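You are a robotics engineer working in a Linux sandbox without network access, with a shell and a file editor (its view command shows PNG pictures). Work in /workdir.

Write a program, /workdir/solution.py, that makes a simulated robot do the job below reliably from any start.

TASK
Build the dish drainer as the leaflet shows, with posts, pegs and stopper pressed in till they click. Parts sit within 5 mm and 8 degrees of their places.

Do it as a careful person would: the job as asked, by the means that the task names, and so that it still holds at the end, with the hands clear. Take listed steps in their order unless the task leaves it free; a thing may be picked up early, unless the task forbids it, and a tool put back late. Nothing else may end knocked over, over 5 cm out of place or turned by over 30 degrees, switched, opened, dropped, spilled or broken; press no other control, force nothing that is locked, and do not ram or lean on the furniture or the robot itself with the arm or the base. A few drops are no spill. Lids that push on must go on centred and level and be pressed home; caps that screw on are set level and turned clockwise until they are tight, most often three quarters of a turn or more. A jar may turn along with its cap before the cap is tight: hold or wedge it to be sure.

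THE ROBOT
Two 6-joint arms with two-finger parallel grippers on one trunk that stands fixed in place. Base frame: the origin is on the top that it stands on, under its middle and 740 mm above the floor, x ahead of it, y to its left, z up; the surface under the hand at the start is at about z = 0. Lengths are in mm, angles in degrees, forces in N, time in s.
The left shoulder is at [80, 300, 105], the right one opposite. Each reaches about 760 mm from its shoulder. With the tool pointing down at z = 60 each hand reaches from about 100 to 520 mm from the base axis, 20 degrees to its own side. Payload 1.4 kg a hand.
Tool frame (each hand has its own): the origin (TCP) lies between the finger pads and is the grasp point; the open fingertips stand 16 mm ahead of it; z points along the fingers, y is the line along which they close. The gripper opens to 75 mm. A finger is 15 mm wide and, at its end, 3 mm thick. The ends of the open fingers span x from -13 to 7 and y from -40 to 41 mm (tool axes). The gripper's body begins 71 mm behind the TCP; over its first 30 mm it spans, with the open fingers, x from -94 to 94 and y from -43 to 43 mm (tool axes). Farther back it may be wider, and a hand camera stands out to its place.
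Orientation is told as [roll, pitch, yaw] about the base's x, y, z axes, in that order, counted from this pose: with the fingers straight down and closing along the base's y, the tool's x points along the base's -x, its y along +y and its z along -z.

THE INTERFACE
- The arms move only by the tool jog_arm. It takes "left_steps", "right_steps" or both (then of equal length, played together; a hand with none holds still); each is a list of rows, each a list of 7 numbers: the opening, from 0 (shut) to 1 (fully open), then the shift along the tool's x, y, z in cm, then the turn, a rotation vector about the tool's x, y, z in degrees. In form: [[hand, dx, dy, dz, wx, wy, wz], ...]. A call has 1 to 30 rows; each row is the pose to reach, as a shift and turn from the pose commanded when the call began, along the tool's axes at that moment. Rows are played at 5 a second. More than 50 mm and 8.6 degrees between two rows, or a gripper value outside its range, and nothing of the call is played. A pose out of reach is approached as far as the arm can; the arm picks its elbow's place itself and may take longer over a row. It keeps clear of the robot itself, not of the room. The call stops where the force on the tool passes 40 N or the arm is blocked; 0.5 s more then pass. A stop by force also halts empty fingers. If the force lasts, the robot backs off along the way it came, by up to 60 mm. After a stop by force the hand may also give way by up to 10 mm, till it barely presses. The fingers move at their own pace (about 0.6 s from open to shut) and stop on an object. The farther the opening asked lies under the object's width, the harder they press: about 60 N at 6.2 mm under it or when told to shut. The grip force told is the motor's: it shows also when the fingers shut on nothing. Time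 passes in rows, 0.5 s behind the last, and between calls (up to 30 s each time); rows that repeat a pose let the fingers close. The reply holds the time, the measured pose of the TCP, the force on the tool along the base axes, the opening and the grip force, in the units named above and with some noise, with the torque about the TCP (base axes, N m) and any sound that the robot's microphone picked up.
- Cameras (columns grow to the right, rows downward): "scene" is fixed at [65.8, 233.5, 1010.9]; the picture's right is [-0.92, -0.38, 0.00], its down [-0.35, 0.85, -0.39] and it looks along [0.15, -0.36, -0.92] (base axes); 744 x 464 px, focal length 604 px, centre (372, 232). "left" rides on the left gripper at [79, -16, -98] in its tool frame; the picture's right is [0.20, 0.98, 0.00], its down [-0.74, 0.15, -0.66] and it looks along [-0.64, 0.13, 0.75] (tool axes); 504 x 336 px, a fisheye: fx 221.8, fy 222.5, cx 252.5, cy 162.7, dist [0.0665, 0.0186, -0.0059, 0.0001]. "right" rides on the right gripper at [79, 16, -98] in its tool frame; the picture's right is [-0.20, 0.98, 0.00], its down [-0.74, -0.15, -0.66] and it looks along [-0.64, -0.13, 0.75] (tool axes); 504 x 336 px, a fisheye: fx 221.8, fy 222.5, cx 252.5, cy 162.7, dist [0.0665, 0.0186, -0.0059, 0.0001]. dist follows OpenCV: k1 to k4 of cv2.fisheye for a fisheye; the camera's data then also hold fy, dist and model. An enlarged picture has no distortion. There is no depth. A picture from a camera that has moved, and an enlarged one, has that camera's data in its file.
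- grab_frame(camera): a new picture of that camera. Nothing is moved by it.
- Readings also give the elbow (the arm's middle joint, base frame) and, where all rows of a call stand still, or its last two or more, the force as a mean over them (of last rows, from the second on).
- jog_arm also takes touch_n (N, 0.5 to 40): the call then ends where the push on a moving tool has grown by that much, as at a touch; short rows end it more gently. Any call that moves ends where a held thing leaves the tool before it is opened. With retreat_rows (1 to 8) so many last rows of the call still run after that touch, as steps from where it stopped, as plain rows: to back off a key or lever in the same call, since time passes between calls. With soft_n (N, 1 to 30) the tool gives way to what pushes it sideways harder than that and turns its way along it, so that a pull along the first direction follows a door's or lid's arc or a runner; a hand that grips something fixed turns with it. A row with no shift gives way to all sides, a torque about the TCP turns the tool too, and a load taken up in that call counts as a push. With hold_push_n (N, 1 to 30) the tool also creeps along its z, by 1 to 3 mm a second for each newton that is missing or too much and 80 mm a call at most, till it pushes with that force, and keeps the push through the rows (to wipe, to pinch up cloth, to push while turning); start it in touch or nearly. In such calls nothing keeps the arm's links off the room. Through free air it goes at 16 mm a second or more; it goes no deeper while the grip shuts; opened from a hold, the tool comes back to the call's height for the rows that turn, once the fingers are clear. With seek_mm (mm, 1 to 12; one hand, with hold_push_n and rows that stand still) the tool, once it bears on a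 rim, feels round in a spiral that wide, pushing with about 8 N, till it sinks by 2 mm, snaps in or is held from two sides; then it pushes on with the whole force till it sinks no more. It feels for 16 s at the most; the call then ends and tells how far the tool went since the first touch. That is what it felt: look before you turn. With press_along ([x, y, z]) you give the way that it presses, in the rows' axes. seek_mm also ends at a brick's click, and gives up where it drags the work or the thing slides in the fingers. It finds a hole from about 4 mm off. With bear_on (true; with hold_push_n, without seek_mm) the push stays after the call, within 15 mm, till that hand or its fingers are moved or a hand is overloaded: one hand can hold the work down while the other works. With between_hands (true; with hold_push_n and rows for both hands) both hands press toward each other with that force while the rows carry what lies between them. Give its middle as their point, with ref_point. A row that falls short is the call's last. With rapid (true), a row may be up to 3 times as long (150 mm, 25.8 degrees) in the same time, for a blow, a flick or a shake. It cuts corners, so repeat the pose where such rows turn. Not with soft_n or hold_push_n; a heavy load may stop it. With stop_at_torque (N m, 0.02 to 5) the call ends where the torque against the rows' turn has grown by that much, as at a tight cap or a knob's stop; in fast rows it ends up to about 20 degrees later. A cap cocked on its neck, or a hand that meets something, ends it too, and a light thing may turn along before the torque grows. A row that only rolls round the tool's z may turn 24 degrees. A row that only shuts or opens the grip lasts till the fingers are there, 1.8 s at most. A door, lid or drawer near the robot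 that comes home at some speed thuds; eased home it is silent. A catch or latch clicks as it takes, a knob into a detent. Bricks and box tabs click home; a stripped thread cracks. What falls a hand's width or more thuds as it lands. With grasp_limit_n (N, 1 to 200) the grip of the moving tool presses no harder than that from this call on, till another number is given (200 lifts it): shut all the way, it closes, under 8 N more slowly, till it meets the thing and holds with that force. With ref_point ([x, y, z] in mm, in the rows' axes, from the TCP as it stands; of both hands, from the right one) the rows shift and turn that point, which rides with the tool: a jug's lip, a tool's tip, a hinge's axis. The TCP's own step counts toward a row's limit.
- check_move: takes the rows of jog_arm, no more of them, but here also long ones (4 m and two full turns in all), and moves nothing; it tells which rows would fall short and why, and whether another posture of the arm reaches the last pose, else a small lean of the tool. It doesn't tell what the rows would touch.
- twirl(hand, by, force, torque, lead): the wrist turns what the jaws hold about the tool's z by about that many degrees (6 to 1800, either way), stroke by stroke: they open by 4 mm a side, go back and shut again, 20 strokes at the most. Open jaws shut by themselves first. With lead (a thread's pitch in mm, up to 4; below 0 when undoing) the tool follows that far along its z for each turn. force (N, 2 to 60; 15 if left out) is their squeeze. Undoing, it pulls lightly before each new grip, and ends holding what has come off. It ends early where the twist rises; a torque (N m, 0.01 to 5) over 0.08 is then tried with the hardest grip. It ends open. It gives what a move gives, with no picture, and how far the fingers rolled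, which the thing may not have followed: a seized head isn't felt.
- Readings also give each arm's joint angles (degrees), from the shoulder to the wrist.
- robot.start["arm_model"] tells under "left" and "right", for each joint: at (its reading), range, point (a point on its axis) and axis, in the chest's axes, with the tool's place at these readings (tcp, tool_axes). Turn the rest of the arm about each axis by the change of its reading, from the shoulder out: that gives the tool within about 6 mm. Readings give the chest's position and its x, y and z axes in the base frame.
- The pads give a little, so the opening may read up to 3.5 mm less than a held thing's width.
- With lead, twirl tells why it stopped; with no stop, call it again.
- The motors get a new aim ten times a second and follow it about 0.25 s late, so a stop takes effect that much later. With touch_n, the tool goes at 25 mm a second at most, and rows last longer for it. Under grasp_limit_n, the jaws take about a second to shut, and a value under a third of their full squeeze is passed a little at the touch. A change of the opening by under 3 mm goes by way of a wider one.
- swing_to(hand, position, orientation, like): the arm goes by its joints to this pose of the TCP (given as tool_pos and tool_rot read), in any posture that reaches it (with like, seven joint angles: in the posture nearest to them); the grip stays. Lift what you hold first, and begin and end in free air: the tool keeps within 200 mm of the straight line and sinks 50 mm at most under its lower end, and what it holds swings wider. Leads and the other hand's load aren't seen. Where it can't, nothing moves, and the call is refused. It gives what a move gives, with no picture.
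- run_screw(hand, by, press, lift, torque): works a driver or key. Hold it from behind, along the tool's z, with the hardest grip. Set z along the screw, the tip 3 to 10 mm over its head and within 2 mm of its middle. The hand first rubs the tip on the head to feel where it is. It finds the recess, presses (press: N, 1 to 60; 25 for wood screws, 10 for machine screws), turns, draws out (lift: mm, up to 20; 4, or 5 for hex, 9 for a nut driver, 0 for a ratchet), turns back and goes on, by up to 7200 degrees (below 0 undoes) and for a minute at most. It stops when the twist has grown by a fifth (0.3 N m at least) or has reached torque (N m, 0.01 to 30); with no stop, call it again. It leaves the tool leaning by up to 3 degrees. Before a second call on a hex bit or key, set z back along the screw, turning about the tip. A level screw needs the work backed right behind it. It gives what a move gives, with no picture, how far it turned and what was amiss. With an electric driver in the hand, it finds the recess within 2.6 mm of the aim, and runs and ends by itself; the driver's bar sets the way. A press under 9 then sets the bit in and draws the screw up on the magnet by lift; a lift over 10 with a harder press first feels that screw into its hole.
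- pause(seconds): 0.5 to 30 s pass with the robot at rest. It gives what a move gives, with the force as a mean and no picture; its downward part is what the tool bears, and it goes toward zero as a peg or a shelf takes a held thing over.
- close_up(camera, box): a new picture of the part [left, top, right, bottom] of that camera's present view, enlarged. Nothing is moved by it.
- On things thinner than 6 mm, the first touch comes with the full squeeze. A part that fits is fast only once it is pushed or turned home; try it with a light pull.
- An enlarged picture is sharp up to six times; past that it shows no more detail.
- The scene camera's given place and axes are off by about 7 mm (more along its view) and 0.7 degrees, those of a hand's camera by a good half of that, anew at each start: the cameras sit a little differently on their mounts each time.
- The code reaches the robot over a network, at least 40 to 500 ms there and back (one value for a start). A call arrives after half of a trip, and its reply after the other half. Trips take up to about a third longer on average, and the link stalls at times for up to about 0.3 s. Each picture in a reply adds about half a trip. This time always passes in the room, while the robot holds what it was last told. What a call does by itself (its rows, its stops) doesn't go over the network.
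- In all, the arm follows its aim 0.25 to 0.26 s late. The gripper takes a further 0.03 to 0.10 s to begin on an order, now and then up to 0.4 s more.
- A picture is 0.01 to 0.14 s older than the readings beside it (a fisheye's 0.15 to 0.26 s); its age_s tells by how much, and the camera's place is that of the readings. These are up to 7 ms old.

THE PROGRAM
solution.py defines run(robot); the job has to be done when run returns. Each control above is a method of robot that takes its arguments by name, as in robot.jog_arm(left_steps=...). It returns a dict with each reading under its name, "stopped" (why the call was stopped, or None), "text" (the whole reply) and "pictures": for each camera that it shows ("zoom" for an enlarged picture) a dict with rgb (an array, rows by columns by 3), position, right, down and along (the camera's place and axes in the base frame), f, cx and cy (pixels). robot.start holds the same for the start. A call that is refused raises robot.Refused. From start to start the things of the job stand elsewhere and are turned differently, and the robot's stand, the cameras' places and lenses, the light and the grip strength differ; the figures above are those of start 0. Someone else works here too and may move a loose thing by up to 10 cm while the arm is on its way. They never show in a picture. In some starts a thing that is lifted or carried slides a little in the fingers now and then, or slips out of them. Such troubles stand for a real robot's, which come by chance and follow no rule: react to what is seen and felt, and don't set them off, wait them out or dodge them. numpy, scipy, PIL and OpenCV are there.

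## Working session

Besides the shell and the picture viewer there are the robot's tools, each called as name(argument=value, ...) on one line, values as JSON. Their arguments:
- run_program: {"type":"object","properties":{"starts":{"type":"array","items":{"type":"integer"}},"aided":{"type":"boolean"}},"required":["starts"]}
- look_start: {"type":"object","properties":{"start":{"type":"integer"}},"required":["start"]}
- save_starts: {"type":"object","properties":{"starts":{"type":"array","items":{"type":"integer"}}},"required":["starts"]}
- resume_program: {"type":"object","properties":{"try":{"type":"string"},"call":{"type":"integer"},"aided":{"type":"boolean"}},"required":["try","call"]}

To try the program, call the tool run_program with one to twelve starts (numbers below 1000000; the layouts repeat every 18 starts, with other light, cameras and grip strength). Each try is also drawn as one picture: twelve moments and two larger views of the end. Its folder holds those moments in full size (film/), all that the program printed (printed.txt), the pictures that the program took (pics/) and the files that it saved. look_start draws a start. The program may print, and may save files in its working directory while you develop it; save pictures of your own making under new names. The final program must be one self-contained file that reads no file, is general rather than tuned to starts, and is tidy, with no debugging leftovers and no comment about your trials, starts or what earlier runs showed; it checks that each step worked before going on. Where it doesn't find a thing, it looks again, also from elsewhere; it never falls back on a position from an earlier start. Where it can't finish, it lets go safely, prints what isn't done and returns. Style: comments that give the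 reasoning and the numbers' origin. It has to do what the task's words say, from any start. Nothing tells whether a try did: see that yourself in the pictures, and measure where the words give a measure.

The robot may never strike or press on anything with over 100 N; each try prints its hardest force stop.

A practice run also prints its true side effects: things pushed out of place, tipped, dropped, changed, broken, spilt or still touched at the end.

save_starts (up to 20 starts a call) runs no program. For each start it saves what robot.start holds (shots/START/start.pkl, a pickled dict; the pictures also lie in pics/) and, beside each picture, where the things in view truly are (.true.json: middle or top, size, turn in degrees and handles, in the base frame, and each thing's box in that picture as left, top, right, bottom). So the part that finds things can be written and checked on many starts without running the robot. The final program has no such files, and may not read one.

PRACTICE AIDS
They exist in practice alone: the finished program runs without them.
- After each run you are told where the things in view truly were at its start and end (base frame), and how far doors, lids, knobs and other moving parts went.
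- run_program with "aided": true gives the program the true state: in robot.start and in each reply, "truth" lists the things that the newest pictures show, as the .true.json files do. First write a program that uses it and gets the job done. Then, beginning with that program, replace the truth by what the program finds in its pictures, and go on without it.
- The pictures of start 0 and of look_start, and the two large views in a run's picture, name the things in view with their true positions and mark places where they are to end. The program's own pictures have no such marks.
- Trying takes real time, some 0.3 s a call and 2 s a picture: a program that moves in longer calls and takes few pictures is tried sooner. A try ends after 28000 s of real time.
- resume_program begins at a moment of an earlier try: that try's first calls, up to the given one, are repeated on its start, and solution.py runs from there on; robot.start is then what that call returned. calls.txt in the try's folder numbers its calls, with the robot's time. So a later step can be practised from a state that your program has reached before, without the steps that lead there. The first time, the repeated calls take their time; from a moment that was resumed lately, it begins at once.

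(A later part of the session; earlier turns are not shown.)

```bash
cd /workdir && cat src/e_world.py
```

```text
# ---------------------------------------------------------------- what is known
# The joints' readings are off by degrees and the cameras by millimetres, while the holes leave
# about 2 mm. So one Kalman filter holds all unknowns (each arm's errors, the cameras' mounts,
# every thing's pose), and each picture corrects them together.

class Belief:
    def __init__(self):
        self.x, self.P = np.zeros(0), np.zeros((0, 0))

    def add(self, cov, mean=0.0):
        """New unknowns; returns their indices."""
        own = len(self.x) + np.arange(len(cov))
        self.x, self.P = np.r_[self.x, mean + np.zeros(len(cov))], block_diag(self.P, cov)
        return own

    def fade(self, own, keep, cov):
        """Keeps a share of what is known about these unknowns and adds doubt."""
        self.x[own] *= keep
        self.P[own] *= np.reshape(keep, (-1, 1))
        self.P[:, own] *= keep
        self.P[np.ix_(own, own)] += cov

    def slope(self, model, used, x):
        """The pose that `model` gives for x, and how it moves with each of the unknowns used."""
        T, J = model(x), np.zeros((6, len(x)))
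        for i in used:
            y = x.copy()
            y[i] += 1e-5
            J[:, i] = twist(T, model(y)) / 1e-5
        return T, J

    def update(self, model, used, fit):
        """Takes in a fit of the pose that `model` predicts; iterated, as first guesses are far off."""
        # Lens and shape models are good to about 0.15 mm and 0.05 degrees, however many edges match.
        thin = np.linalg.inv(np.eye(6) + fit.info @ spread(0.15, 0.05))
        info, pull, x = thin @ fit.info, thin @ fit.pull, self.x
        for _ in range(4):
            T, J = self.slope(model, used, x)
            gain = self.P @ J.T @ np.linalg.inv(np.eye(6) + info @ J @ self.P @ J.T)
            last, x = x, self.x + gain @ (pull - info @ (twist(fit.T, T) + J @ (self.x - x)))
            if np.abs(J @ (x - last) * [1, 1, 1, 200, 200, 200]).max() < 1.0:
                break
        P = self.P - gain @ info @ J @ self.P
        self.x, self.P = x, (P + P.T) / 2


class Thing:
    """Sits at `local` in its parent's frame (the base frame without one), nudged by six unknowns."""

    def __init__(self, belief, kind, parent=None, local=None, cov=np.eye(6)):
        self.belief, self.kind = belief, kind
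        self.own = belief.add(cov)
        self.parent, self.local = parent, local
        self.hint = 0.0, None  # while it is sought: how likely a place is, and the place
        self.last = None       # its pose when it was lost; from then on it may lie in any way
        self.leads, self.shots = [], []  # the poses in which it may lie, and the pictures that suggest them
        self.home = False      # it sits in its seat and needs nothing more
        self.given_up = False  # a whole search didn't find it

    def put(self, parent, local, cov):
        self.parent, self.local = parent, local
        self.belief.fade(self.own, 0.0, 0.0)
        self.loosen(cov)

    def loosen(self, cov):
        """Adds doubt. A round part's spin can't be seen and doesn't matter, so it is held still."""
        free = np.r_[np.ones(5), self.kind not in PLUGGED]
        self.belief.fade(self.own, 1.0, cov * np.outer(free, free))

    def lose(self):
        self.last = self.pose()
        self.hint, self.leads, self.shots = (0.1, self.middle(self.last) * [1, 1, 0]), [], []
        self.parent, self.local, self.home = None, None, False

    def middle(self, T):
        return apply(T, np.vstack(self.shape.pieces)).mean(0)

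    @property
    def shape(self):
        laid = self.parent is None and self.known and self.local[2, 2] > 0.7
        state = 'sunk ' if isinstance(self.parent, Thing) else 'laid ' if laid else ''
        return SHAPES.get(state + self.kind, SHAPES[self.kind])

    @property
    def astray(self):
        return self.last is not None and self.kind in FALLEN

    @property
    def known(self):
        return self.local is not None and (not isinstance(self.parent, Thing) or self.parent.known)

    def relative(self, x=None):
        return nudged(self.local, (self.belief.x if x is None else x)[self.own])

    def pose(self, x=None):
        return self.relative(x) if self.parent is None else self.parent.pose(x) @ self.relative(x)

    def unknowns(self):
        return self.own if self.parent is None else np.r_[self.own, self.parent.unknowns()]


def level(cov, T):
    """A covariance meant for an upright thing, for one that lies as T."""
    return moved_to(cov, pose(R=T[:3, :3].T))


class Arm:
    """An arm's readings and its errors. True angles = read angles + offset + sag + play + slack."""

    # Degrees, as hand pictures of the tray show them. Sag is per 100 mm of the hand's lever; play
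    # counts against the last motion; slack is what is left over and changes with every move.
    OFFSET = [1.0, 1.0, 1.2, 2.0, 2.0, 2.0]
    SAG, SAG_DOUBT = [0, 0.05, 0.05, 0.8, 0.9, 0.2], [0.01, 0.15, 0.25, 0.4, 0.4, 0.3]
    PLAY, PLAY_DOUBT = [-0.13, 0, 0, -0.03, -0.08, -0.05], [0.06, 0.03, 0.03, 0.05, 0.05, 0.04]
    SLACK = [0.08, 0.04, 0.04, 0.07, 0.07, 0.09]

    def __init__(self, belief, name, start):
        self.belief, self.name, self.base = belief, name, BASES[name]
        self.side = np.sign(self.base[1])
        doubts = np.radians(self.OFFSET + self.SAG_DOUBT + self.PLAY_DOUBT + self.SLACK)
        self.own = belief.add(np.diag(doubts ** 2), np.radians([0] * 6 + self.SAG + self.PLAY + [0] * 6))
        self.way = np.zeros(6)  # -1 to 1: on which side each joint's play is taken up
        self.read = read_pose(start, name)
        self.q = angles(self.base, self.read)
        self.lever = self.levers(self.q)
        self.opening = start[name + '_grip_width']
        mount = inv(self.read) @ View.placed(start['pictures'][name])
        self.camera = Thing(belief, 'camera', self, mount, spread(3.0, 0.4))
        self.held = None

    def levers(self, q):
        frames = links(self.base, q)
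        weight_at = frames[6][..., :3, 3] - 120 * frames[6][..., :3, 2]
        return np.stack([np.cross(F[..., :3, axis], weight_at - F[..., :3, 3])[..., 2]
                         for F, (_, axis) in zip(frames, CHAIN)], -1) / -100

    def error(self, lever, way, x=None):
        offset, sag, play, slack = (self.belief.x if x is None else x)[self.own].reshape(4, 6)
        return offset + sag * lever + play * way + slack

    def true_angles(self, x=None):
        return self.q + self.error(self.lever, self.way, x)

    def reading_for(self, q, way=0.0):
        """What the joints read when they truly stand at q."""
        return q - self.error(self.levers(q - self.belief.x[self.own[:6]]), way)

    def pose(self, x=None):
        return links(self.base, self.true_angles(x))[6]

    def unknowns(self):
        return self.own

    def pass_through(self, q):
        travel = np.degrees(np.abs(q - self.q))
        self.way = np.clip(self.way + np.degrees(q - self.q) / 0.15, -1, 1)
        keep = np.exp(-travel / 3)
        self.belief.fade(self.own[18:], keep, np.diag(np.radians(self.SLACK) ** 2 * (1 - keep ** 2)))
        # The offsets themselves differ a little from posture to posture.
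        self.belief.fade(self.own[:6], 1.0, np.diag(np.radians(0.06) ** 2 * travel / 60))
        self.q = q

    def set_slack(self, degrees):
        """Starts the slack anew: wide while a touch may bend the arm, narrow afterwards."""
        self.belief.fade(self.own[18:], 0.0, np.diag(np.radians(degrees) ** 2))

    def absorb(self, read):
        self.read = read
        self.pass_through(angles(self.base, read))
        self.lever = self.levers(self.q)

    def balls(self, q, opening):
        """The hand's balls and the links' balls at true angles q."""
        frames = links(self.base, q)
        hand = carried(frames[6], np.vstack([finger_balls(opening), palm_balls(opening, self.side)]))
        return hand, np.concatenate([carried(frames[k], b) for k, b in LINK_BALLS.items()], -2)

    def load(self):
        """The held part's balls in the tool's frame."""
        return carried(self.held.relative(), part_balls(self.held.kind)) if self.held else np.zeros((0, 4))

    def bulk(self, q, loaded=True):
        """The whole arm as a few big balls."""
        frames, half = links(self.base, q), self.opening / 2
        hand = [palm_balls(self.opening, self.side), [(-3, 0, 0, half + 16), (-15, 0, -32, half + 28)]]
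        return np.concatenate([carried(frames[6], np.vstack(hand + [self.load()] * loaded))]
                              + [carried(frames[k], b) for k, b in LINK_BALLS.items()], -2)


class Shot:
    """A picture, its camera, and where the robot itself is in the way. Good until that camera moves."""

    def __init__(self, world, name, pic, whole=None):
        self.name, self.pic, self.view = name, pic, View(pic, whole and whole.view.gain)
        self.arm = world.arms.get(name)
        self.camera = self.arm.camera if self.arm else world.scene
        self.aim = inv(whole.view.given) @ self.view.given if whole else np.eye(4)
        mask = np.zeros((self.view.h, self.view.w), np.uint8)
        back = inv(self.pose())
        for arm in world.arms.values():
            hand, limbs = arm.balls(arm.true_angles(), arm.opening)
            if arm is self.arm:
                fingers = Shape('black', finger_pieces(arm.opening) + [block(48, 75, -100, -62, at=(-42, 0))])
                for _, _, uv in silhouettes(self.view, fingers, back @ arm.pose()):
                    cv2.fillPoly(mask, [uv], 1, shift=4)
                    cv2.polylines(mask, [uv], True, 1, int(self.view.f[0] / 60), shift=4)
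            balls = carried(back, limbs[:6] if arm is self.arm else np.vstack([hand, limbs]))
            balls = balls[balls[:, 2] > balls[:, 3]]
            far = balls[:, 2] if self.view.dist is None else np.linalg.norm(balls[:, :3], axis=1)
            radii = self.view.f[0] * (balls[:, 3] + 4) / far
            for uv, r in zip(np.clip(self.view.project(balls[:, :3]), -4000, 4000), radii):
                cv2.circle(mask, (int(uv[0]), int(uv[1])), int(r + 1), 1, -1)
        self.blocked = mask > 0

    def fill_from(self, earlier):
        """Fills in what the arms hide now from an earlier picture of the same fixed camera."""
        now, then = (np.minimum(cv2.distanceTransform((~s.blocked).astype(np.uint8), cv2.DIST_L2, 3), 30)
                     for s in (self, earlier))
        both = (now >= 30) & (then >= 30)
        old = earlier.view.rgb * self.view.rgb[both].mean(0) / earlier.view.rgb[both].mean(0)
        share = cv2.blur((then > now).astype(np.float32), (5, 5))[..., None]
        rgb = np.clip(share * old + (1 - share) * self.view.rgb, 0, 255).astype(np.uint8)
        self.view, self.blocked = View({**self.pic, 'rgb': rgb}), self.blocked & earlier.blocked
        return self

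    def frozen(self):
        """A copy that stays good after the camera has moved."""
        kept = copy.copy(self)
        kept.camera = Thing(Belief(), 'camera', None, self.camera.pose())
        return kept

    def pose(self, x=None):
        return self.camera.pose(x) @ self.aim

    def pixels(self, points):
        return self.view.project(apply(inv(self.pose()), points))

    def shows(self, points):
        """Which points lie in the picture, with no arm in front."""
        uv = self.pixels(points)
        ahead = apply(inv(self.pose()), points)[..., 2] > 10
        px = np.clip(uv, 0, [self.view.w - 1, self.view.h - 1]).astype(int)
        return ahead & self.view.inside(uv) & ~self.blocked[px[..., 1], px[..., 0]]

    def on_level(self, uv, z):
        """Where the rays through these pixels meet the height z."""
        C = self.pose()
        d = self.view.rays(uv) @ C[:3, :3].T
        return C[:3, 3] + d * ((z - C[2, 3]) / np.minimum(d[..., 2:], -0.05))


KIT = {'tray': 1, 'leaflet': 1, 'holder': 1, 'rack': 1, 'long rail': 2, 'short rail': 2, 'cup': 2, 'stopper': 1,
       'hoop': 6, 'post': 4, 'peg': 2}


class World:
    def __init__(self, start):
        self.belief = Belief()
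        self.arms = {name: Arm(self.belief, name, start) for name in BASES}
        self.scene = Thing(self.belief, 'camera', None, View.placed(start['pictures']['scene']), spread((6, 6, 9), 0.7))
        self.things = [Thing(self.belief, kind) for kind, count in KIT.items() for _ in range(count)]
        self.tray, self.leaflet, self.holder, self.rack = self.things[:4]
        for part, place in zip(self.all('post') + self.all('peg'), HOLDER_PLACES[1:]):
            part.put(self.holder, place, IN_HOLE[part.kind])
        for part, place in zip(self.all('hoop'), RACK_PLACES):
            part.put(self.rack, place, IN_HOLE[part.kind])
        # The jars and the wall are kept as rays of the scene camera, so that they follow its corrections.
        self.jar_rays, self.wall_rays = [], []

    def rays_to(self, points):
        return list(apply(inv(self.scene.pose()), np.reshape(points, (-1, 3))))

    def on_rays(self, rays, z):
        C = self.scene.pose()
        return [C[:3, 3] + d * (z - C[2, 3]) / d[2] for d in np.reshape(rays, (-1, 3)) @ C[:3, :3].T]

    @property
    def jars(self):
        return self.on_rays(self.jar_rays, JAR_LID)

    @property
    def wall(self):
        """Two points on the foot of the wall that bounds the table on the right, if it was seen."""
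        return self.on_rays(self.wall_rays, 0.0)

    def right_edge(self):
        return np.mean(self.wall, 0)[1] if self.wall else -740.0

    def all(self, kind):
        return [t for t in self.things if t.kind == kind]

    def known(self):
        return [t for t in self.things if t.known]

    def loose(self):
        """The things that stand on the table by themselves, or are to be sought there."""
        return [t for t in self.things if t.parent is None]

    def standing_in(self, thing):
        return [t for t in self.things if t.parent is thing]

    def other(self, arm):
        return next(a for a in self.arms.values() if a is not arm)

    def free_places(self, part):
        """The places in the tray, the rack or the holder that fit this part and are empty."""
        places = [(self.tray, seat) for kind, seat in SEATS if kind == part.kind]
        places += [(self.rack, seat) for seat in RACK_PLACES if part.kind == 'hoop']
        places += [(self.holder, seat) for seat in HOLDER_PLACES if part.kind in PLUGGED]
        return [(board, seat) for board, seat in places if board.known and self.occupant(board, seat) is None]

    def occupant(self, board, seat):
        return next((t for t in self.standing_in(board) if gap(t.local, seat)[0] < 1), None)

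    def done(self, seat):
        part = self.occupant(self.tray, seat)
        return part is not None and part.home

    def left_edge(self):
        """Where the neighbouring kit begins."""
        return min([jar[1] for jar in self.jars] + [570]) + 30

    def absorb(self, reply):
        for name, arm in self.arms.items():
            arm.absorb(read_pose(reply, name))
            arm.opening = reply[name + '_grip_width']

    def doubt(self, arm, q, thing):
        """By how many mm the thing's place would be unsure, seen from the hand in posture q."""
        lever = arm.levers(q)
        reading = q - arm.error(lever, 0.0)
        _, J = self.belief.slope(lambda x: inv(links(arm.base, reading + arm.error(lever, 0.0, x))[6]) @ thing.pose(x),
                                 np.union1d(arm.own, thing.unknowns()), self.belief.x)
        return math.sqrt(np.trace(J[:3] @ self.belief.P @ J[:3].T))

    def hiding(self, shot, T, size, but=()):
        """Silhouettes of the things that may hide or border something of that size at camera-frame pose T."""
        back, layers = inv(shot.pose()), []
        for other in self.known():
            S = back @ other.pose()
            apart = math.acos(min(float(unit(S[:3, 3]) @ unit(T[:3, 3])), 1.0))
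            reach = size / np.linalg.norm(T[:3, 3]) + extent(other.shape) / np.linalg.norm(S[:3, 3])
            if other not in but and other.kind != 'leaflet' and apart < reach:
                layers.append((other.shape.colour, silhouettes(shot.view, other.shape, S)))
        return layers

    def match(self, shot, thing, extra=0.0, along=(), cov=None):
        """Fits a thing, and the things `along` with it, near where it is believed to be."""
        prior = inv(shot.pose()) @ thing.pose()
        body = Body(thing.shape, *[(t.shape, inv(thing.pose()) @ t.pose()) for t in along])
        others = self.hiding(shot, prior, extent(thing.shape), [thing, *along])
        if cov is None:
            _, J = self.belief.slope(*self.model(shot, thing), self.belief.x)
            cov = J @ self.belief.P @ J.T + spread(0.2, 0.1) + extra
        return locate(shot.view, body, prior, cov, others, shot.blocked)

    @staticmethod
    def model(shot, thing):
        return (lambda x: inv(shot.pose(x)) @ thing.pose(x)), np.union1d(shot.camera.unknowns(), thing.unknowns())

    def accept(self, shot, thing, fit):
        self.belief.update(*self.model(shot, thing), fit)

    def calibrate(self, shot):
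        """The fingers' outline tells how the camera sits on the hand."""
        arm = shot.arm
        prior, J = self.belief.slope(*self.model(shot, arm), self.belief.x)
        below = np.zeros_like(shot.blocked)
        below[int(0.68 * shot.view.h):] = True  # there the fingers merge with the gripper's body
        fit = locate(shot.view, Body(Shape('black', finger_pieces(arm.opening))), prior,
                     J @ self.belief.P @ J.T, (), below)
        if fit.share > 0.5:
            self.accept(shot, arm, fit)
        return fit


def extent(shape):
    return max(float(np.linalg.norm(piece, axis=1).max()) for piece in shape.pieces)
```

```bash
cd /workdir && cat src/f_find.py src/h_hand.py
```

```text
# ---------------------------------------------------------------- finding things
# A picture is laid flat onto the table, where a thing's footprint is sought by its colour. Each
# such guess then has to pass a fit of the thing's edges.

CELL = 3.0
GRID = np.stack(np.meshgrid(np.arange(-150, 750, CELL), np.arange(-900, 650, CELL), indexing='ij'), -1)
ON_TABLE = spread((40, 40, 0.2), (0.1, 0.1, 20))
LYING = spread((7, 7, 1), (0.7, 0.7, 6))
TUMBLED = spread((7, 7, 8), (9, 9, 8))
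APART = spread(0.7, 0.3)  # how far two cameras disagree about a pose
CLOSE = 400.0  # from this near, a picture tells whether a part stands in a hole
LEAST_SHARE = {'leaflet': 0.5, 'rack': 0.45, 'holder': 0.42, 'long rail': 0.75, 'short rail': 0.75}


def from_above(shot, image, z):
    """The image laid onto the level z; 0 where that level isn't seen, or only at a flat angle."""
    points = np.dstack([GRID, np.full(GRID.shape[:2], float(z))])
    steep = unit(points - shot.pose()[:3, 3])[..., 2] < -0.3
    return look_up(image.astype(np.float32), shot.pixels(points)) * (shot.shows(points) & steep)


def unexplained(world, shot, colour=None):
    """The pixels that neither the robot nor a known thing (of that colour, if one is given) accounts for."""
    mask = shot.blocked.astype(np.uint8)
    back = inv(shot.pose())
    robot = Shape('black', [apply(T, block(h[0] + r, h[1] + r, -h[2] - r, h[2] + r))
                            for T, h, r in FEET['left'] + FEET['right'] + MAST[1:]] + [turned((52, 0), (52, 40))])
    shapes = [(t.shape, t.pose()) for t in world.known() if colour is None or t.shape.colour in (colour, 'paper')]
    shapes += [(SHAPES['jar'], flat(x, y)) for x, y, _ in world.jars]
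    for shape, T in shapes + [(robot, np.eye(4))]:
        for _, _, uv in silhouettes(shot.view, shape, back @ T):
            cv2.fillPoly(mask, [uv], 1, shift=4)
            cv2.polylines(mask, [uv], True, 1, 3, shift=4)
    return mask == 0


def colour_from_above(world, shot, colour, z, free):
    top = from_above(shot, shot.view.colour(colour) * free, z) * (GRID[..., 1] < world.left_edge())
    if colour == 'white':  # the table may shine as brightly, so only brighter than its surroundings counts
        light = from_above(shot, shot.view.img.min(-1), z)
        around = cv2.medianBlur(np.clip(light * 100, 0, 255).astype(np.uint8), 27) / 100
        top *= soft(light / np.maximum(around, 0.4), 1.05, 1.3)
    return top.astype(np.float32)


def footprints(top, shape, rest=np.eye(4), most=3, span=180):
    """Poses at which the shape, resting so and seen from above, fills with the score in `top` and its border doesn't."""
    corners = [apply(rest, piece)[:, :2] for piece in shape.pieces]
    reach = int(max(np.linalg.norm(c, axis=1).max() for c in corners)) + 14
    plan = np.zeros((2 * reach + 1, 2 * reach + 1), np.uint8)  # 1 mm a pixel
    for c in corners:
        cv2.fillPoly(plan, [cv2.convexHull(np.round(c + reach).astype(np.int32))], 1)
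    outside = cv2.distanceTransform(1 - plan, cv2.DIST_L2, 3) - cv2.distanceTransform(plan, cv2.DIST_L2, 3)
    n = int(reach / CELL)
    cells = np.stack(np.meshgrid(*[np.arange(-n, n + 1) * CELL] * 2, indexing='ij'), -1)
    best, best_yaw = np.zeros(top.shape, np.float32), np.zeros(top.shape)
    # From one turn to the next, the far ends move by a third of the shape's thickness.
    for yaw in np.arange(0, span, np.clip(math.degrees(-0.65 * outside.min() / reach), 2, 6)):
        out = look_up(outside, cells @ rz(yaw)[:2, :2] + reach)
        inner, border = soft(out, 1, -2), soft(out, 1, 4) * soft(out, 12, 9)
        score = cv2.filter2D(top, -1, (inner / inner.sum() - 0.6 * border / border.sum()).astype(np.float32),
                             borderType=cv2.BORDER_CONSTANT)
        best_yaw[score > best] = yaw
        best = np.maximum(best, score)
    found, box = [], np.abs(np.vstack(corners)).max(0) + [0, 9]
    while len(found) < most and best.max() > 0.25:
        at = np.unravel_index(best.argmax(), best.shape)
        found.append(flat(*GRID[at], best_yaw[at]))
        best[(np.abs((GRID - GRID[at]) @ found[-1][:2, :2]) < box).all(-1)] = 0
    return found


def patches(shot, score, z, least, most):
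    """Middles, on the level z, of the patches whose area as seen (mm²) lies between the bounds."""
    count, _, stats, middles = cv2.connectedComponentsWithStats((score > 0.5).astype(np.uint8))
    found = []
    for k in 1 + np.argsort(-stats[1:, cv2.CC_STAT_AREA])[:60]:
        p = shot.on_level(middles[k], z)
        area = stats[k, cv2.CC_STAT_AREA] * (np.linalg.norm(p - shot.pose()[:3, 3]) / shot.view.f[0]) ** 2
        if least < area < most and -130 < p[0] < 720 and -900 < p[1] < 650:
            found.append(p)
    return found


def standing_poses(world, shot, kind, free):
    """Where this picture suggests a thing of that kind, standing on the table as it was laid out."""
    view, shape = shot.view, SHAPES[kind]
    if kind == 'leaflet':  # it stands behind the tray
        return [flat(world.tray.pose()[0, 3] + 135, world.tray.pose()[1, 3] + y) for y in (-120, -40, 40, 120)]
    if kind == 'cup':
        return [flat(p[0], p[1], yaw) for p in patches(shot, view.colour('pink') * free, 45, 900, 16000)[:2]
                for yaw in range(0, 180, 30)]
    if kind == 'stopper':
        return [flat(p[0], p[1]) for p in patches(shot, view.colour('black') * free, 22, 170, 1000)
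                if world.right_edge() + 5 < p[1] < world.left_edge()][:8]
    if kind in RAILS:
        return footprints(colour_from_above(world, shot, 'white', RAIL, free), shape)
    if kind == 'rack':  # the hoops cut the wood into stripes
        top = cv2.morphologyEx(colour_from_above(world, shot, 'wood', 25, free), cv2.MORPH_CLOSE, np.ones((7, 7), np.uint8))
        return [T @ flat(x, 0) for T in footprints(top, shape, most=1) for x in (0, -30, 30)]
    if kind in ('tray', 'holder'):
        colours, z = (['teal'], 12) if kind == 'tray' else (['wood', 'yellow', 'purple'], 21)
        top = sum(colour_from_above(world, shot, colour, z, free) for colour in colours)
        return [T @ flat(0, 0, turn) for T in footprints(top, shape, most=2) for turn in (0, 180)]
    return []


def fallen_poses(world, shot, kind, free):
    """Where this picture suggests a part of that kind that has toppled."""
    found = []
    for rest in FALLEN.get(kind, []):
        height = apply(rest, np.vstack(SHAPES[kind].pieces))[:, 2].max()
        top = colour_from_above(world, shot, SHAPES[kind].colour, 0.6 * height, free)
        found += [T @ flat(0, 0, turn) @ rest for T in footprints(top, SHAPES[kind], rest, 2, 360) for turn in (0, 180)]
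    return found


def whole(world, shot, thing, T):
    """Whether enough of the thing is in sight at pose T to tell it from look-alikes."""
    if thing.kind in RAILS and T[2, 2] > 0.7:  # rails differ only in length: both holes must show, and white all between
        hole = TIPS[thing.kind][0, 0]
        points = apply(T, [[(x, 0, RAIL) for x in (-hole, *np.linspace(10 - hole, hole - 10, 40), hole)]])
        light = look_up(shot.view.img.min(-1), shot.pixels(points))[0]
        dips = sorted([light[0] / light[2], light[-1] / light[-3]])  # a far hole is blurred and paler
        return bool(shot.shows(points).all() and dips[0] < 0.8 and dips[1] < 0.9
                    and (np.abs(np.diff(np.log(light[1:-1] + 0.05))) < 0.15).all())
    for part in world.standing_in(thing):  # a row of like parts also fits when it is off by one
        S = inv(shot.pose()) @ T @ part.relative()
        fit = refine(shot.view, Body(part.shape), S, S, spread(0.6, 1.5), (), shot.blocked, (2, 2))
        if fit.share < 0.2 and thing is not world.tray:
            return False
    corners = np.vstack(thing.shape.pieces)
    return shot.shows(apply(T, corners)).mean() > {'leaflet': 0.2, 'tray': 0.45}.get(thing.kind, 0.7)


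def search_holes(world, shot, part):
    """A part that was dropped may have fallen into a hole or onto its pins."""
    doubt = IN_HOLE[part.kind] + spread((0, 0, 1.2), 0)  # a plug that hasn't clicked sits higher
    for board, seat in world.free_places(part):
        there = board.pose() @ seat
        if np.linalg.norm((there - part.last)[:2, 3]) < 50 and gap(there, shot.pose())[0] < CLOSE:
            part.put(board, seat, doubt)
            fit = world.match(shot, part)
            log('  try hole', part.kind, there[:3, 3], round(fit.share, 2), fit.count)  # dbg
            if fit.share > 0.62 and fit.count >= 15:
                world.accept(shot, part, fit)
                part.home = board is world.tray and part.kind not in PLUGGED
                return True
            part.parent, part.local = None, None
    return False


def supposed(world, shot, thing, T, cov):
    """The fit of a thing that is supposed to be near pose T."""
    thing.put(None, T, 0 * cov)
    fit = world.match(shot, thing, along=world.standing_in(thing), cov=cov)
    there = shot.pose() @ fit.T
    if any(t is not thing and t.known and gap(t.pose(), there)[0] < 15 for t in world.all(thing.kind)):
        return Fit(fit.T)  # that is its twin
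    return fit


def search(world, shot, thing):
    """Looks for a thing as it was laid out. A likely one that isn't in plain view is noted as a hint."""
    kind, best = thing.kind, None
    doubt = spread((30, 50, 3), (0.7, 1, 2)) if kind == 'leaflet' else spread((7, 7, 4), (0.7, 0.7, 6))
    for T in standing_poses(world, shot, kind, unexplained(world, shot)):
        fit = supposed(world, shot, thing, T, doubt)
        there, merit = shot.pose() @ fit.T, fit.count * fit.share ** 2
        if fit.share > 0.4: log('  try', kind, T[:3, 3], '->', there[:3, 3], round(yaw_of(there)), round(fit.share, 2), fit.count)  # dbg
        if fit.share <= LEAST_SHARE.get(kind, 0.6) or fit.count < 9:
            continue
        if not whole(world, shot, thing, there):
            thing.hint = max(thing.hint, (merit, thing.middle(there)), key=lambda hint: hint[0])
        elif best is None or merit > best[0]:  # it stays flat on the table, whatever the camera's error makes of it
            best = merit, fit, flat(*there[:2, 3], yaw_of(there))
            if fit.share > 0.85 and kind not in ('cup', 'leaflet'):
                break
    thing.local = None
    if best is not None:
        thing.put(None, best[2], ON_TABLE)
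        if kind != 'leaflet':  # only an obstacle, and not measured well enough to correct a camera
            world.accept(shot, thing, best[1])
    return thing.known


def rests(world, part, T):
    """Whether the part at pose T touches something and sinks into nothing."""
    balls = carried(T, part_balls(part.kind))
    solids = FEET['left'] + FEET['right'] + [s for t in world.known() if t is not part for s in placed(t.kind, t.pose())]
    return -4.5 < min((balls[:, 2] - balls[:, 3]).min(), solid_gaps(balls, solids).min()) < 7


def cross_check(world, part, T, cov, shots):
    """Refines a supposed pose by each picture in turn. Returns it, its covariance, and how each picture fits it."""
    for shot in shots:
        fit = supposed(world, shot, part, T, cov + APART)
        if fit.shows():
            T, cov = shot.pose() @ fit.T, np.linalg.inv(np.linalg.inv(cov + APART) + fit.info)
    return T, cov, [supposed(world, shot, part, T, APART) for shot in shots]


def search_stray(world, shot, part):
    """Looks for a part that may lie in any way. One picture leaves that open, so two from different sides have to agree."""
    if search_holes(world, shot, part):
        return True
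    kind, eye, free = part.kind, shot.pose()[:3, 3], unexplained(world, shot, part.shape.colour)
    poses = standing_poses(world, shot, kind, free) + fallen_poses(world, shot, kind, free)
    # It may lie on the table, which is likeliest, or on other things, or be about where it was.
    leads = [(T, level(LYING, T), 1.0) for T in poses] + [(part.last, level(TUMBLED, part.last), 0.85)]
    leads += [(pose((eye - T[:3, 3]) * 14 / eye[2]) @ T, level(TUMBLED, T), 0.85) for T in poses]
    shares = [fit.share * fit.shows(0.55) for fit in (supposed(world, shot, part, T, cov) for T, cov, _ in leads)]
    fresh = [leads[k] for k in np.argsort([-s * lead[2] for s, lead in zip(shares, leads)])[:6] if shares[k]]
    shots, rated = [shot] + part.shots[:2], []
    for T, cov, favour in part.leads + fresh:
        T, cov, fits = cross_check(world, part, T, cov, shots)
        seen = [(s, fit) for s, fit in zip(shots, fits) if fit.total >= 10]
        if seen and rests(world, part, T) and not any(fit.denies() for fit in fits):
            sides = np.array([unit(s.pose()[:3, 3] - T[:3, 3]) for s, fit in seen if fit.shows(0.6)]).reshape(-1, 3)
            sure = (sides @ sides.T < 0.95).any() and any(whole(world, s, part, T) for s, _ in seen)
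            rated.append((favour * np.mean([fit.share for _, fit in seen]) + 0.15 * sure, sure, (T, cov, favour)))
        log('  lead', kind, T[:3, 3], T[:3, 2], favour, [(round(fit.share, 2), fit.total) for fit in fits], rests(world, part, T), rated and rated[-1][2][0] is T and rated[-1][:2])  # dbg
    rated.sort(key=lambda option: -option[0])
    part.local, part.leads = None, [lead for merit, _, lead in rated[:3] if merit > 0.5]
    if part.leads:
        merit, sure, (T, cov, _) = rated[0]
        part.shots, part.hint = [shot.frozen()] + part.shots, (merit, part.middle(T))
        if sure:
            part.put(None, T, cov + 2 * APART)
            part.shots, part.leads = [], []
    return part.known


def find_jars(world, shot):
    """The neighbouring kit's jars, by their blue lids."""
    for p in patches(shot, shot.view.colour('blue') * ~shot.blocked, JAR_LID, 1300, 6000):
        if p[0] < 600 and unit(p - shot.pose()[:3, 3])[2] < -0.5:
            world.jar_rays = world.rays_to([jar for jar in world.jars if np.linalg.norm(jar - p) > 50] + [p])


def find_wall(world, shot):
    """The table ends at a wall on the right, about along x. The wall is yellower than the table."""
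    img = shot.view.img
    seen = from_above(shot, unexplained(world, shot) & (np.ptp(img, axis=-1) < 0.25 * img.max(-1)), 0) > 0.99
    warmth = from_above(shot, (img[..., 1] - img[..., 2]) / (img[..., 1] + 0.05), 0)
    rows = (GRID[:, 0, 0] > -60) & (GRID[:, 0, 0] < 600)
    x, y = GRID[rows, 0, 0] - 300, GRID[0, 3:-3, 1]
    both = (seen[:, :-6] & seen[:, 6:])[rows] & (y < BASES['right'][1] - 110)
    if world.jars:  # they stand in for the wall's foot where that is hidden
        expected = np.median(world.jars, 0)[1] - BENCH
        world.wall_rays = world.rays_to([(100, expected + 5, 0), (500, expected + 5, 0)])
        both &= np.abs(y - expected) < 45
    steps = np.clip(warmth[:, :-6] - warmth[:, 6:], -0.05, 0.05)[rows] * both
    best = 0.02 if world.jars else 0.012  # a weaker step may be the table's own mottling
    for slope in np.linspace(-0.04, 0.04, 9):
        columns = np.clip(np.arange(len(y)) + np.round(slope * x / CELL).astype(int)[:, None], 0, len(y) - 1)
        step = np.take_along_axis(steps, columns, 1).sum(0) / (np.take_along_axis(both, columns, 1).sum(0) + 30)
        step *= 1 - 25 * slope ** 2  # a short piece of wall tells little about its direction
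        if step.max() > best:
            best = step.max()
            middle = y[(np.abs(y - y[step.argmax()]) < 20) & (step > 0.7 * best)].mean()
            world.wall_rays = world.rays_to([(300 + d, middle + slope * d, 0) for d in (-200, 200)])
    log('  wall', world.wall, best, world.jars)  # dbg


# ---------------------------------------------------------------- moving a hand

class Trouble(Exception):
    """A step didn't work; the text says why."""


class Hand:
    """Drives one arm to true poses, making up for its errors and for the friction in its joints."""

    RUN_UP = np.radians([0.5, 0.35, 0.5, 0.8, 0.9, 1.2])  # more than each joint's friction and play

    def __init__(self, robot, world, name):
        self.robot, self.world, self.name, self.arm = robot, world, name, world.arms[name]
        self.command = self.arm.read   # rows count from the commanded pose, so it is kept track of
        self.grip, self.grasp = 75.0, None
        # A joint comes to rest short of its command by bias + way * band; both are learnt on the way.
        self.way, self.bias = np.zeros(6), np.zeros(6)
        self.band = np.radians([0.12, 0.2, 0.25, 0.4, 0.38, 0.6])
        self.reply, self.clicks = robot.start, 0

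    def call(self, control, **args):
        try:
            self.reply = getattr(self.robot, control)(**args)
        except self.robot.Refused as why:
            raise Trouble(str(why)) from why
        self.world.absorb(self.reply)
        self.clicks += 'snap' in self.reply['text'] or 'click' in self.reply['text']
        return self.reply

    def force(self):
        return np.array(self.reply[self.name + '_ft_force'])

    def play(self, poses, **options):
        """Plays commanded poses as rows; returns why the robot stopped, or None."""
        for k in range(0, len(poses), 30):
            steps = [inv(self.command) @ T for T in poses[k:k + 30]]
            rows = [[self.grip / 75, *(D[:3, 3] / 10), *np.degrees(rotvec(D))] for D in steps]
            reply = self.call('jog_arm', **{self.name + '_steps': np.array(rows).tolist()}, **options)
            stopped = reply['stopped'] or ('out of reach' if 'out of reach' in reply['text'] else None)
            self.command = poses[k + len(steps) - 1]
            if stopped and not options:
                log('  STOP', brief(reply['text']))  # dbg
                self.anchor()
            self.check_load()
            if stopped:
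                return stopped
        return None

    def check_load(self):
        """Shut fingers that have lost their part close all the way."""
        part = self.arm.held
        if part and self.grip == 0 and self.arm.opening < self.grasp.width / 4:
            self.arm.held = None
            part.lose()
            raise Trouble('the %s slipped out of the fingers' % part.kind)

    def anchor(self):
        """After a push or a stop the commanded pose is unknown; a swing on the spot sets it anew."""
        T = self.arm.read
        try:
            self.call('swing_to', hand=self.name, position=T[:3, 3].tolist(),
                      orientation=Rotation.from_matrix(T[:3, :3] @ DOWN).as_euler('xyz', degrees=True).tolist(),
                      like=list(self.reply[self.name + '_joint angles']))
        except Trouble:  # refused; after a stop the command is the reading anyway
            log('  swing refused')  # dbg
            pass
        self.command = T

    def follow(self, path, rest=4):
        """Goes through true postures, one a row, and comes to rest at the last."""
        arm, poses, goals = self.arm, [], []
        last, moved = arm.true_angles(), np.zeros(6, bool)
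        for q in path:
            going = np.abs(q - last) > math.radians(0.03)
            self.way, last, moved = np.where(going, np.sign(q - last), self.way), np.where(going, q, last), moved | going
            goals.append(arm.reading_for(q, self.way))
            aim = goals[-1] + self.bias + self.way * self.band
            T = links(arm.base, aim)[6]
            before = poses[-1] if poses else self.command
            shift, turn = gap(before, T)
            n = int(max(shift / 45, turn / 8)) + 1  # a row may be 50 mm and 8.6 degrees
            poses += [blend(before, T, (k + 1) / n) for k in range(n)]
        if len(goals) > 2:
            arm.pass_through(goals[len(goals) // 2])
            arm.pass_through(goals[-1] - self.way * math.radians(0.3) * moved)
        stopped = self.play(poses + poses[-1:] * rest)
        if stopped:
            raise Trouble(stopped)
        lag = goals[-1] - arm.q
        if rest >= 4: log('   lag', np.degrees(lag), self.way * moved, 'band', np.degrees(self.band), 'bias', np.degrees(self.bias), self.force())  # dbg
        if rest >= 4 and np.abs(lag).max() > math.radians(2.5):  # friction makes for 1 degree at the most
            raise Trouble('something holds the %s arm back' % self.name)
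        if rest >= 4 and np.linalg.norm(self.force()) < 5:  # in touch, the lag tells nothing about friction
            surprise = np.clip(lag, -0.01, 0.01) * moved
            self.bias += 0.35 * surprise
            self.band = np.clip(self.band + 0.2 * self.way * surprise, 0.0005, 0.025)

    def straight(self, A, B, step):
        """True postures along the straight line from A to B, both included."""
        shift, turn = gap(A, B)
        n = int(max(shift, 3 * turn) / step) + 1
        path = angles(self.arm.base, np.array([blend(A, B, k / n) for k in range(n + 1)]))
        if leeway(self.arm.reading_for(path[1:])).min() < -3:
            raise Trouble('out of reach')
        return path

    def line(self, T, step=10.0, rest=4):
        self.follow(self.straight(self.arm.pose(), T, step)[1:], rest)

    def approach(self, A, B, step=8.0):
        """Goes to A and on to B. Friction holds a joint short of its aim, so each gets a run-up from a known side."""
        path = self.straight(A, B, min(step, 0.6 * gap(A, B)[0]))
        travel = path[-1] - path[0]
        way = np.where(travel < -0.25 * self.RUN_UP, -1, 1)
        path[:2] -= np.outer([1, 0.5], way * np.maximum(self.RUN_UP - way * travel, 0))
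        self.follow([*self.straight(self.arm.pose(), A, 12)[1:-1], path[0], *path])

    def rise(self, height):
        q, more = self.arm.true_angles(), height - self.arm.pose()[2, 3]
        if more > 0:
            self.follow(np.linspace(q, lifted(self.arm.base, q, more), int(more / 15) + 2)[1:], rest=0)

    def withdraw(self):
        """Gets up and away from wherever a step has failed."""
        arm = self.arm
        self.anchor()
        try:
            if self.grip == 0 and not arm.held:
                self.fingers(min(arm.opening + 10, 75))
            if arm.held or arm.pose()[2, 3] < 140:
                self.line(raised(arm.pose(), 35) if arm.held else arm.pose() @ pose((0, 0, -35)), rest=0)
        except Trouble:  # the part is gone, or the arm is at a limit; the shoulder can still lift it
            pass
        self.rise(230 if arm.held else 190)

    def travel(self, goal, rest=4):
        """Moves to the true posture `goal` round all that is in the way, more slowly where it is tight."""
        arm = self.arm
        legs = Room(self.world, arm).route(arm.true_angles(), goal, max(self.grip, arm.opening), arm.load())
        if legs is None:
            raise Trouble('no free way for the %s arm' % self.name)
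        path = []
        for q, gaps in legs:
            T = links(arm.base, q)[6]
            pace = np.clip(0.9 * np.array([gaps[max(k - 6, 0):k + 8].min() for k in range(len(q))]), 10, 36)
            rows = [max(d / v, a / 7, 60 * np.abs(b).max() / 8)
                    for (d, a), v, b in zip(map(gap, T, T[1:]), pace, np.diff(q, axis=0))]
            clock = np.r_[0, np.cumsum(rows)]
            ticks = np.linspace(0, clock[-1], int(clock[-1]) + 2)[1:]
            path += list(np.stack([np.interp(ticks, clock, q[:, j]) for j in range(6)], 1))
            path += path[-1:] * (2 if gaps[-1] < FAR else 0)  # the arm trails its command and would cut the corner
        self.follow(path, rest)

    def downward(self, give=0.0):
        """The true way down, in the axes of the rows; `give` slants it by that share of the wrist's lean."""
        arm = self.arm
        lever = links(arm.base, arm.true_angles())[3][:3, 3] - arm.pose()[:3, 3]
        step = 12 * unit(lever * [give, give, -1] if give else [0, 0, -1])
        lower = arm.reading_for(angles(arm.base, pose(step) @ arm.pose()), arm.way)
        return unit(self.command[:3, :3].T @ (links(arm.base, lower)[6] - arm.read)[:3, 3])

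    def sink(self, depth):
        """Goes straight down and leaves the sideways aim alone, so that no joint has to turn back."""
        down = self.downward()
        poses = [self.command @ pose(d * down) for d in np.linspace(0, depth, int(abs(depth) / 4) + 2)[1:]]
        stopped = self.play(poses + poses[-1:] * 3)
        if stopped:
            raise Trouble(stopped)

    def push(self, force, rows, **options):
        """Presses down with that force. Under a hard push a leaning wrist yields outward, which would drag the tray."""
        along = self.downward(0.5 if force > 15 else 0.0)
        self.play([self.command] * rows, hold_push_n=force, press_along=along.tolist(), **options)

    def fingers(self, opening):
        self.grip = opening
        self.play([self.command] * 2)

    def let_go(self):
        self.arm.held = None
        self.fingers(self.grasp.opening)
```

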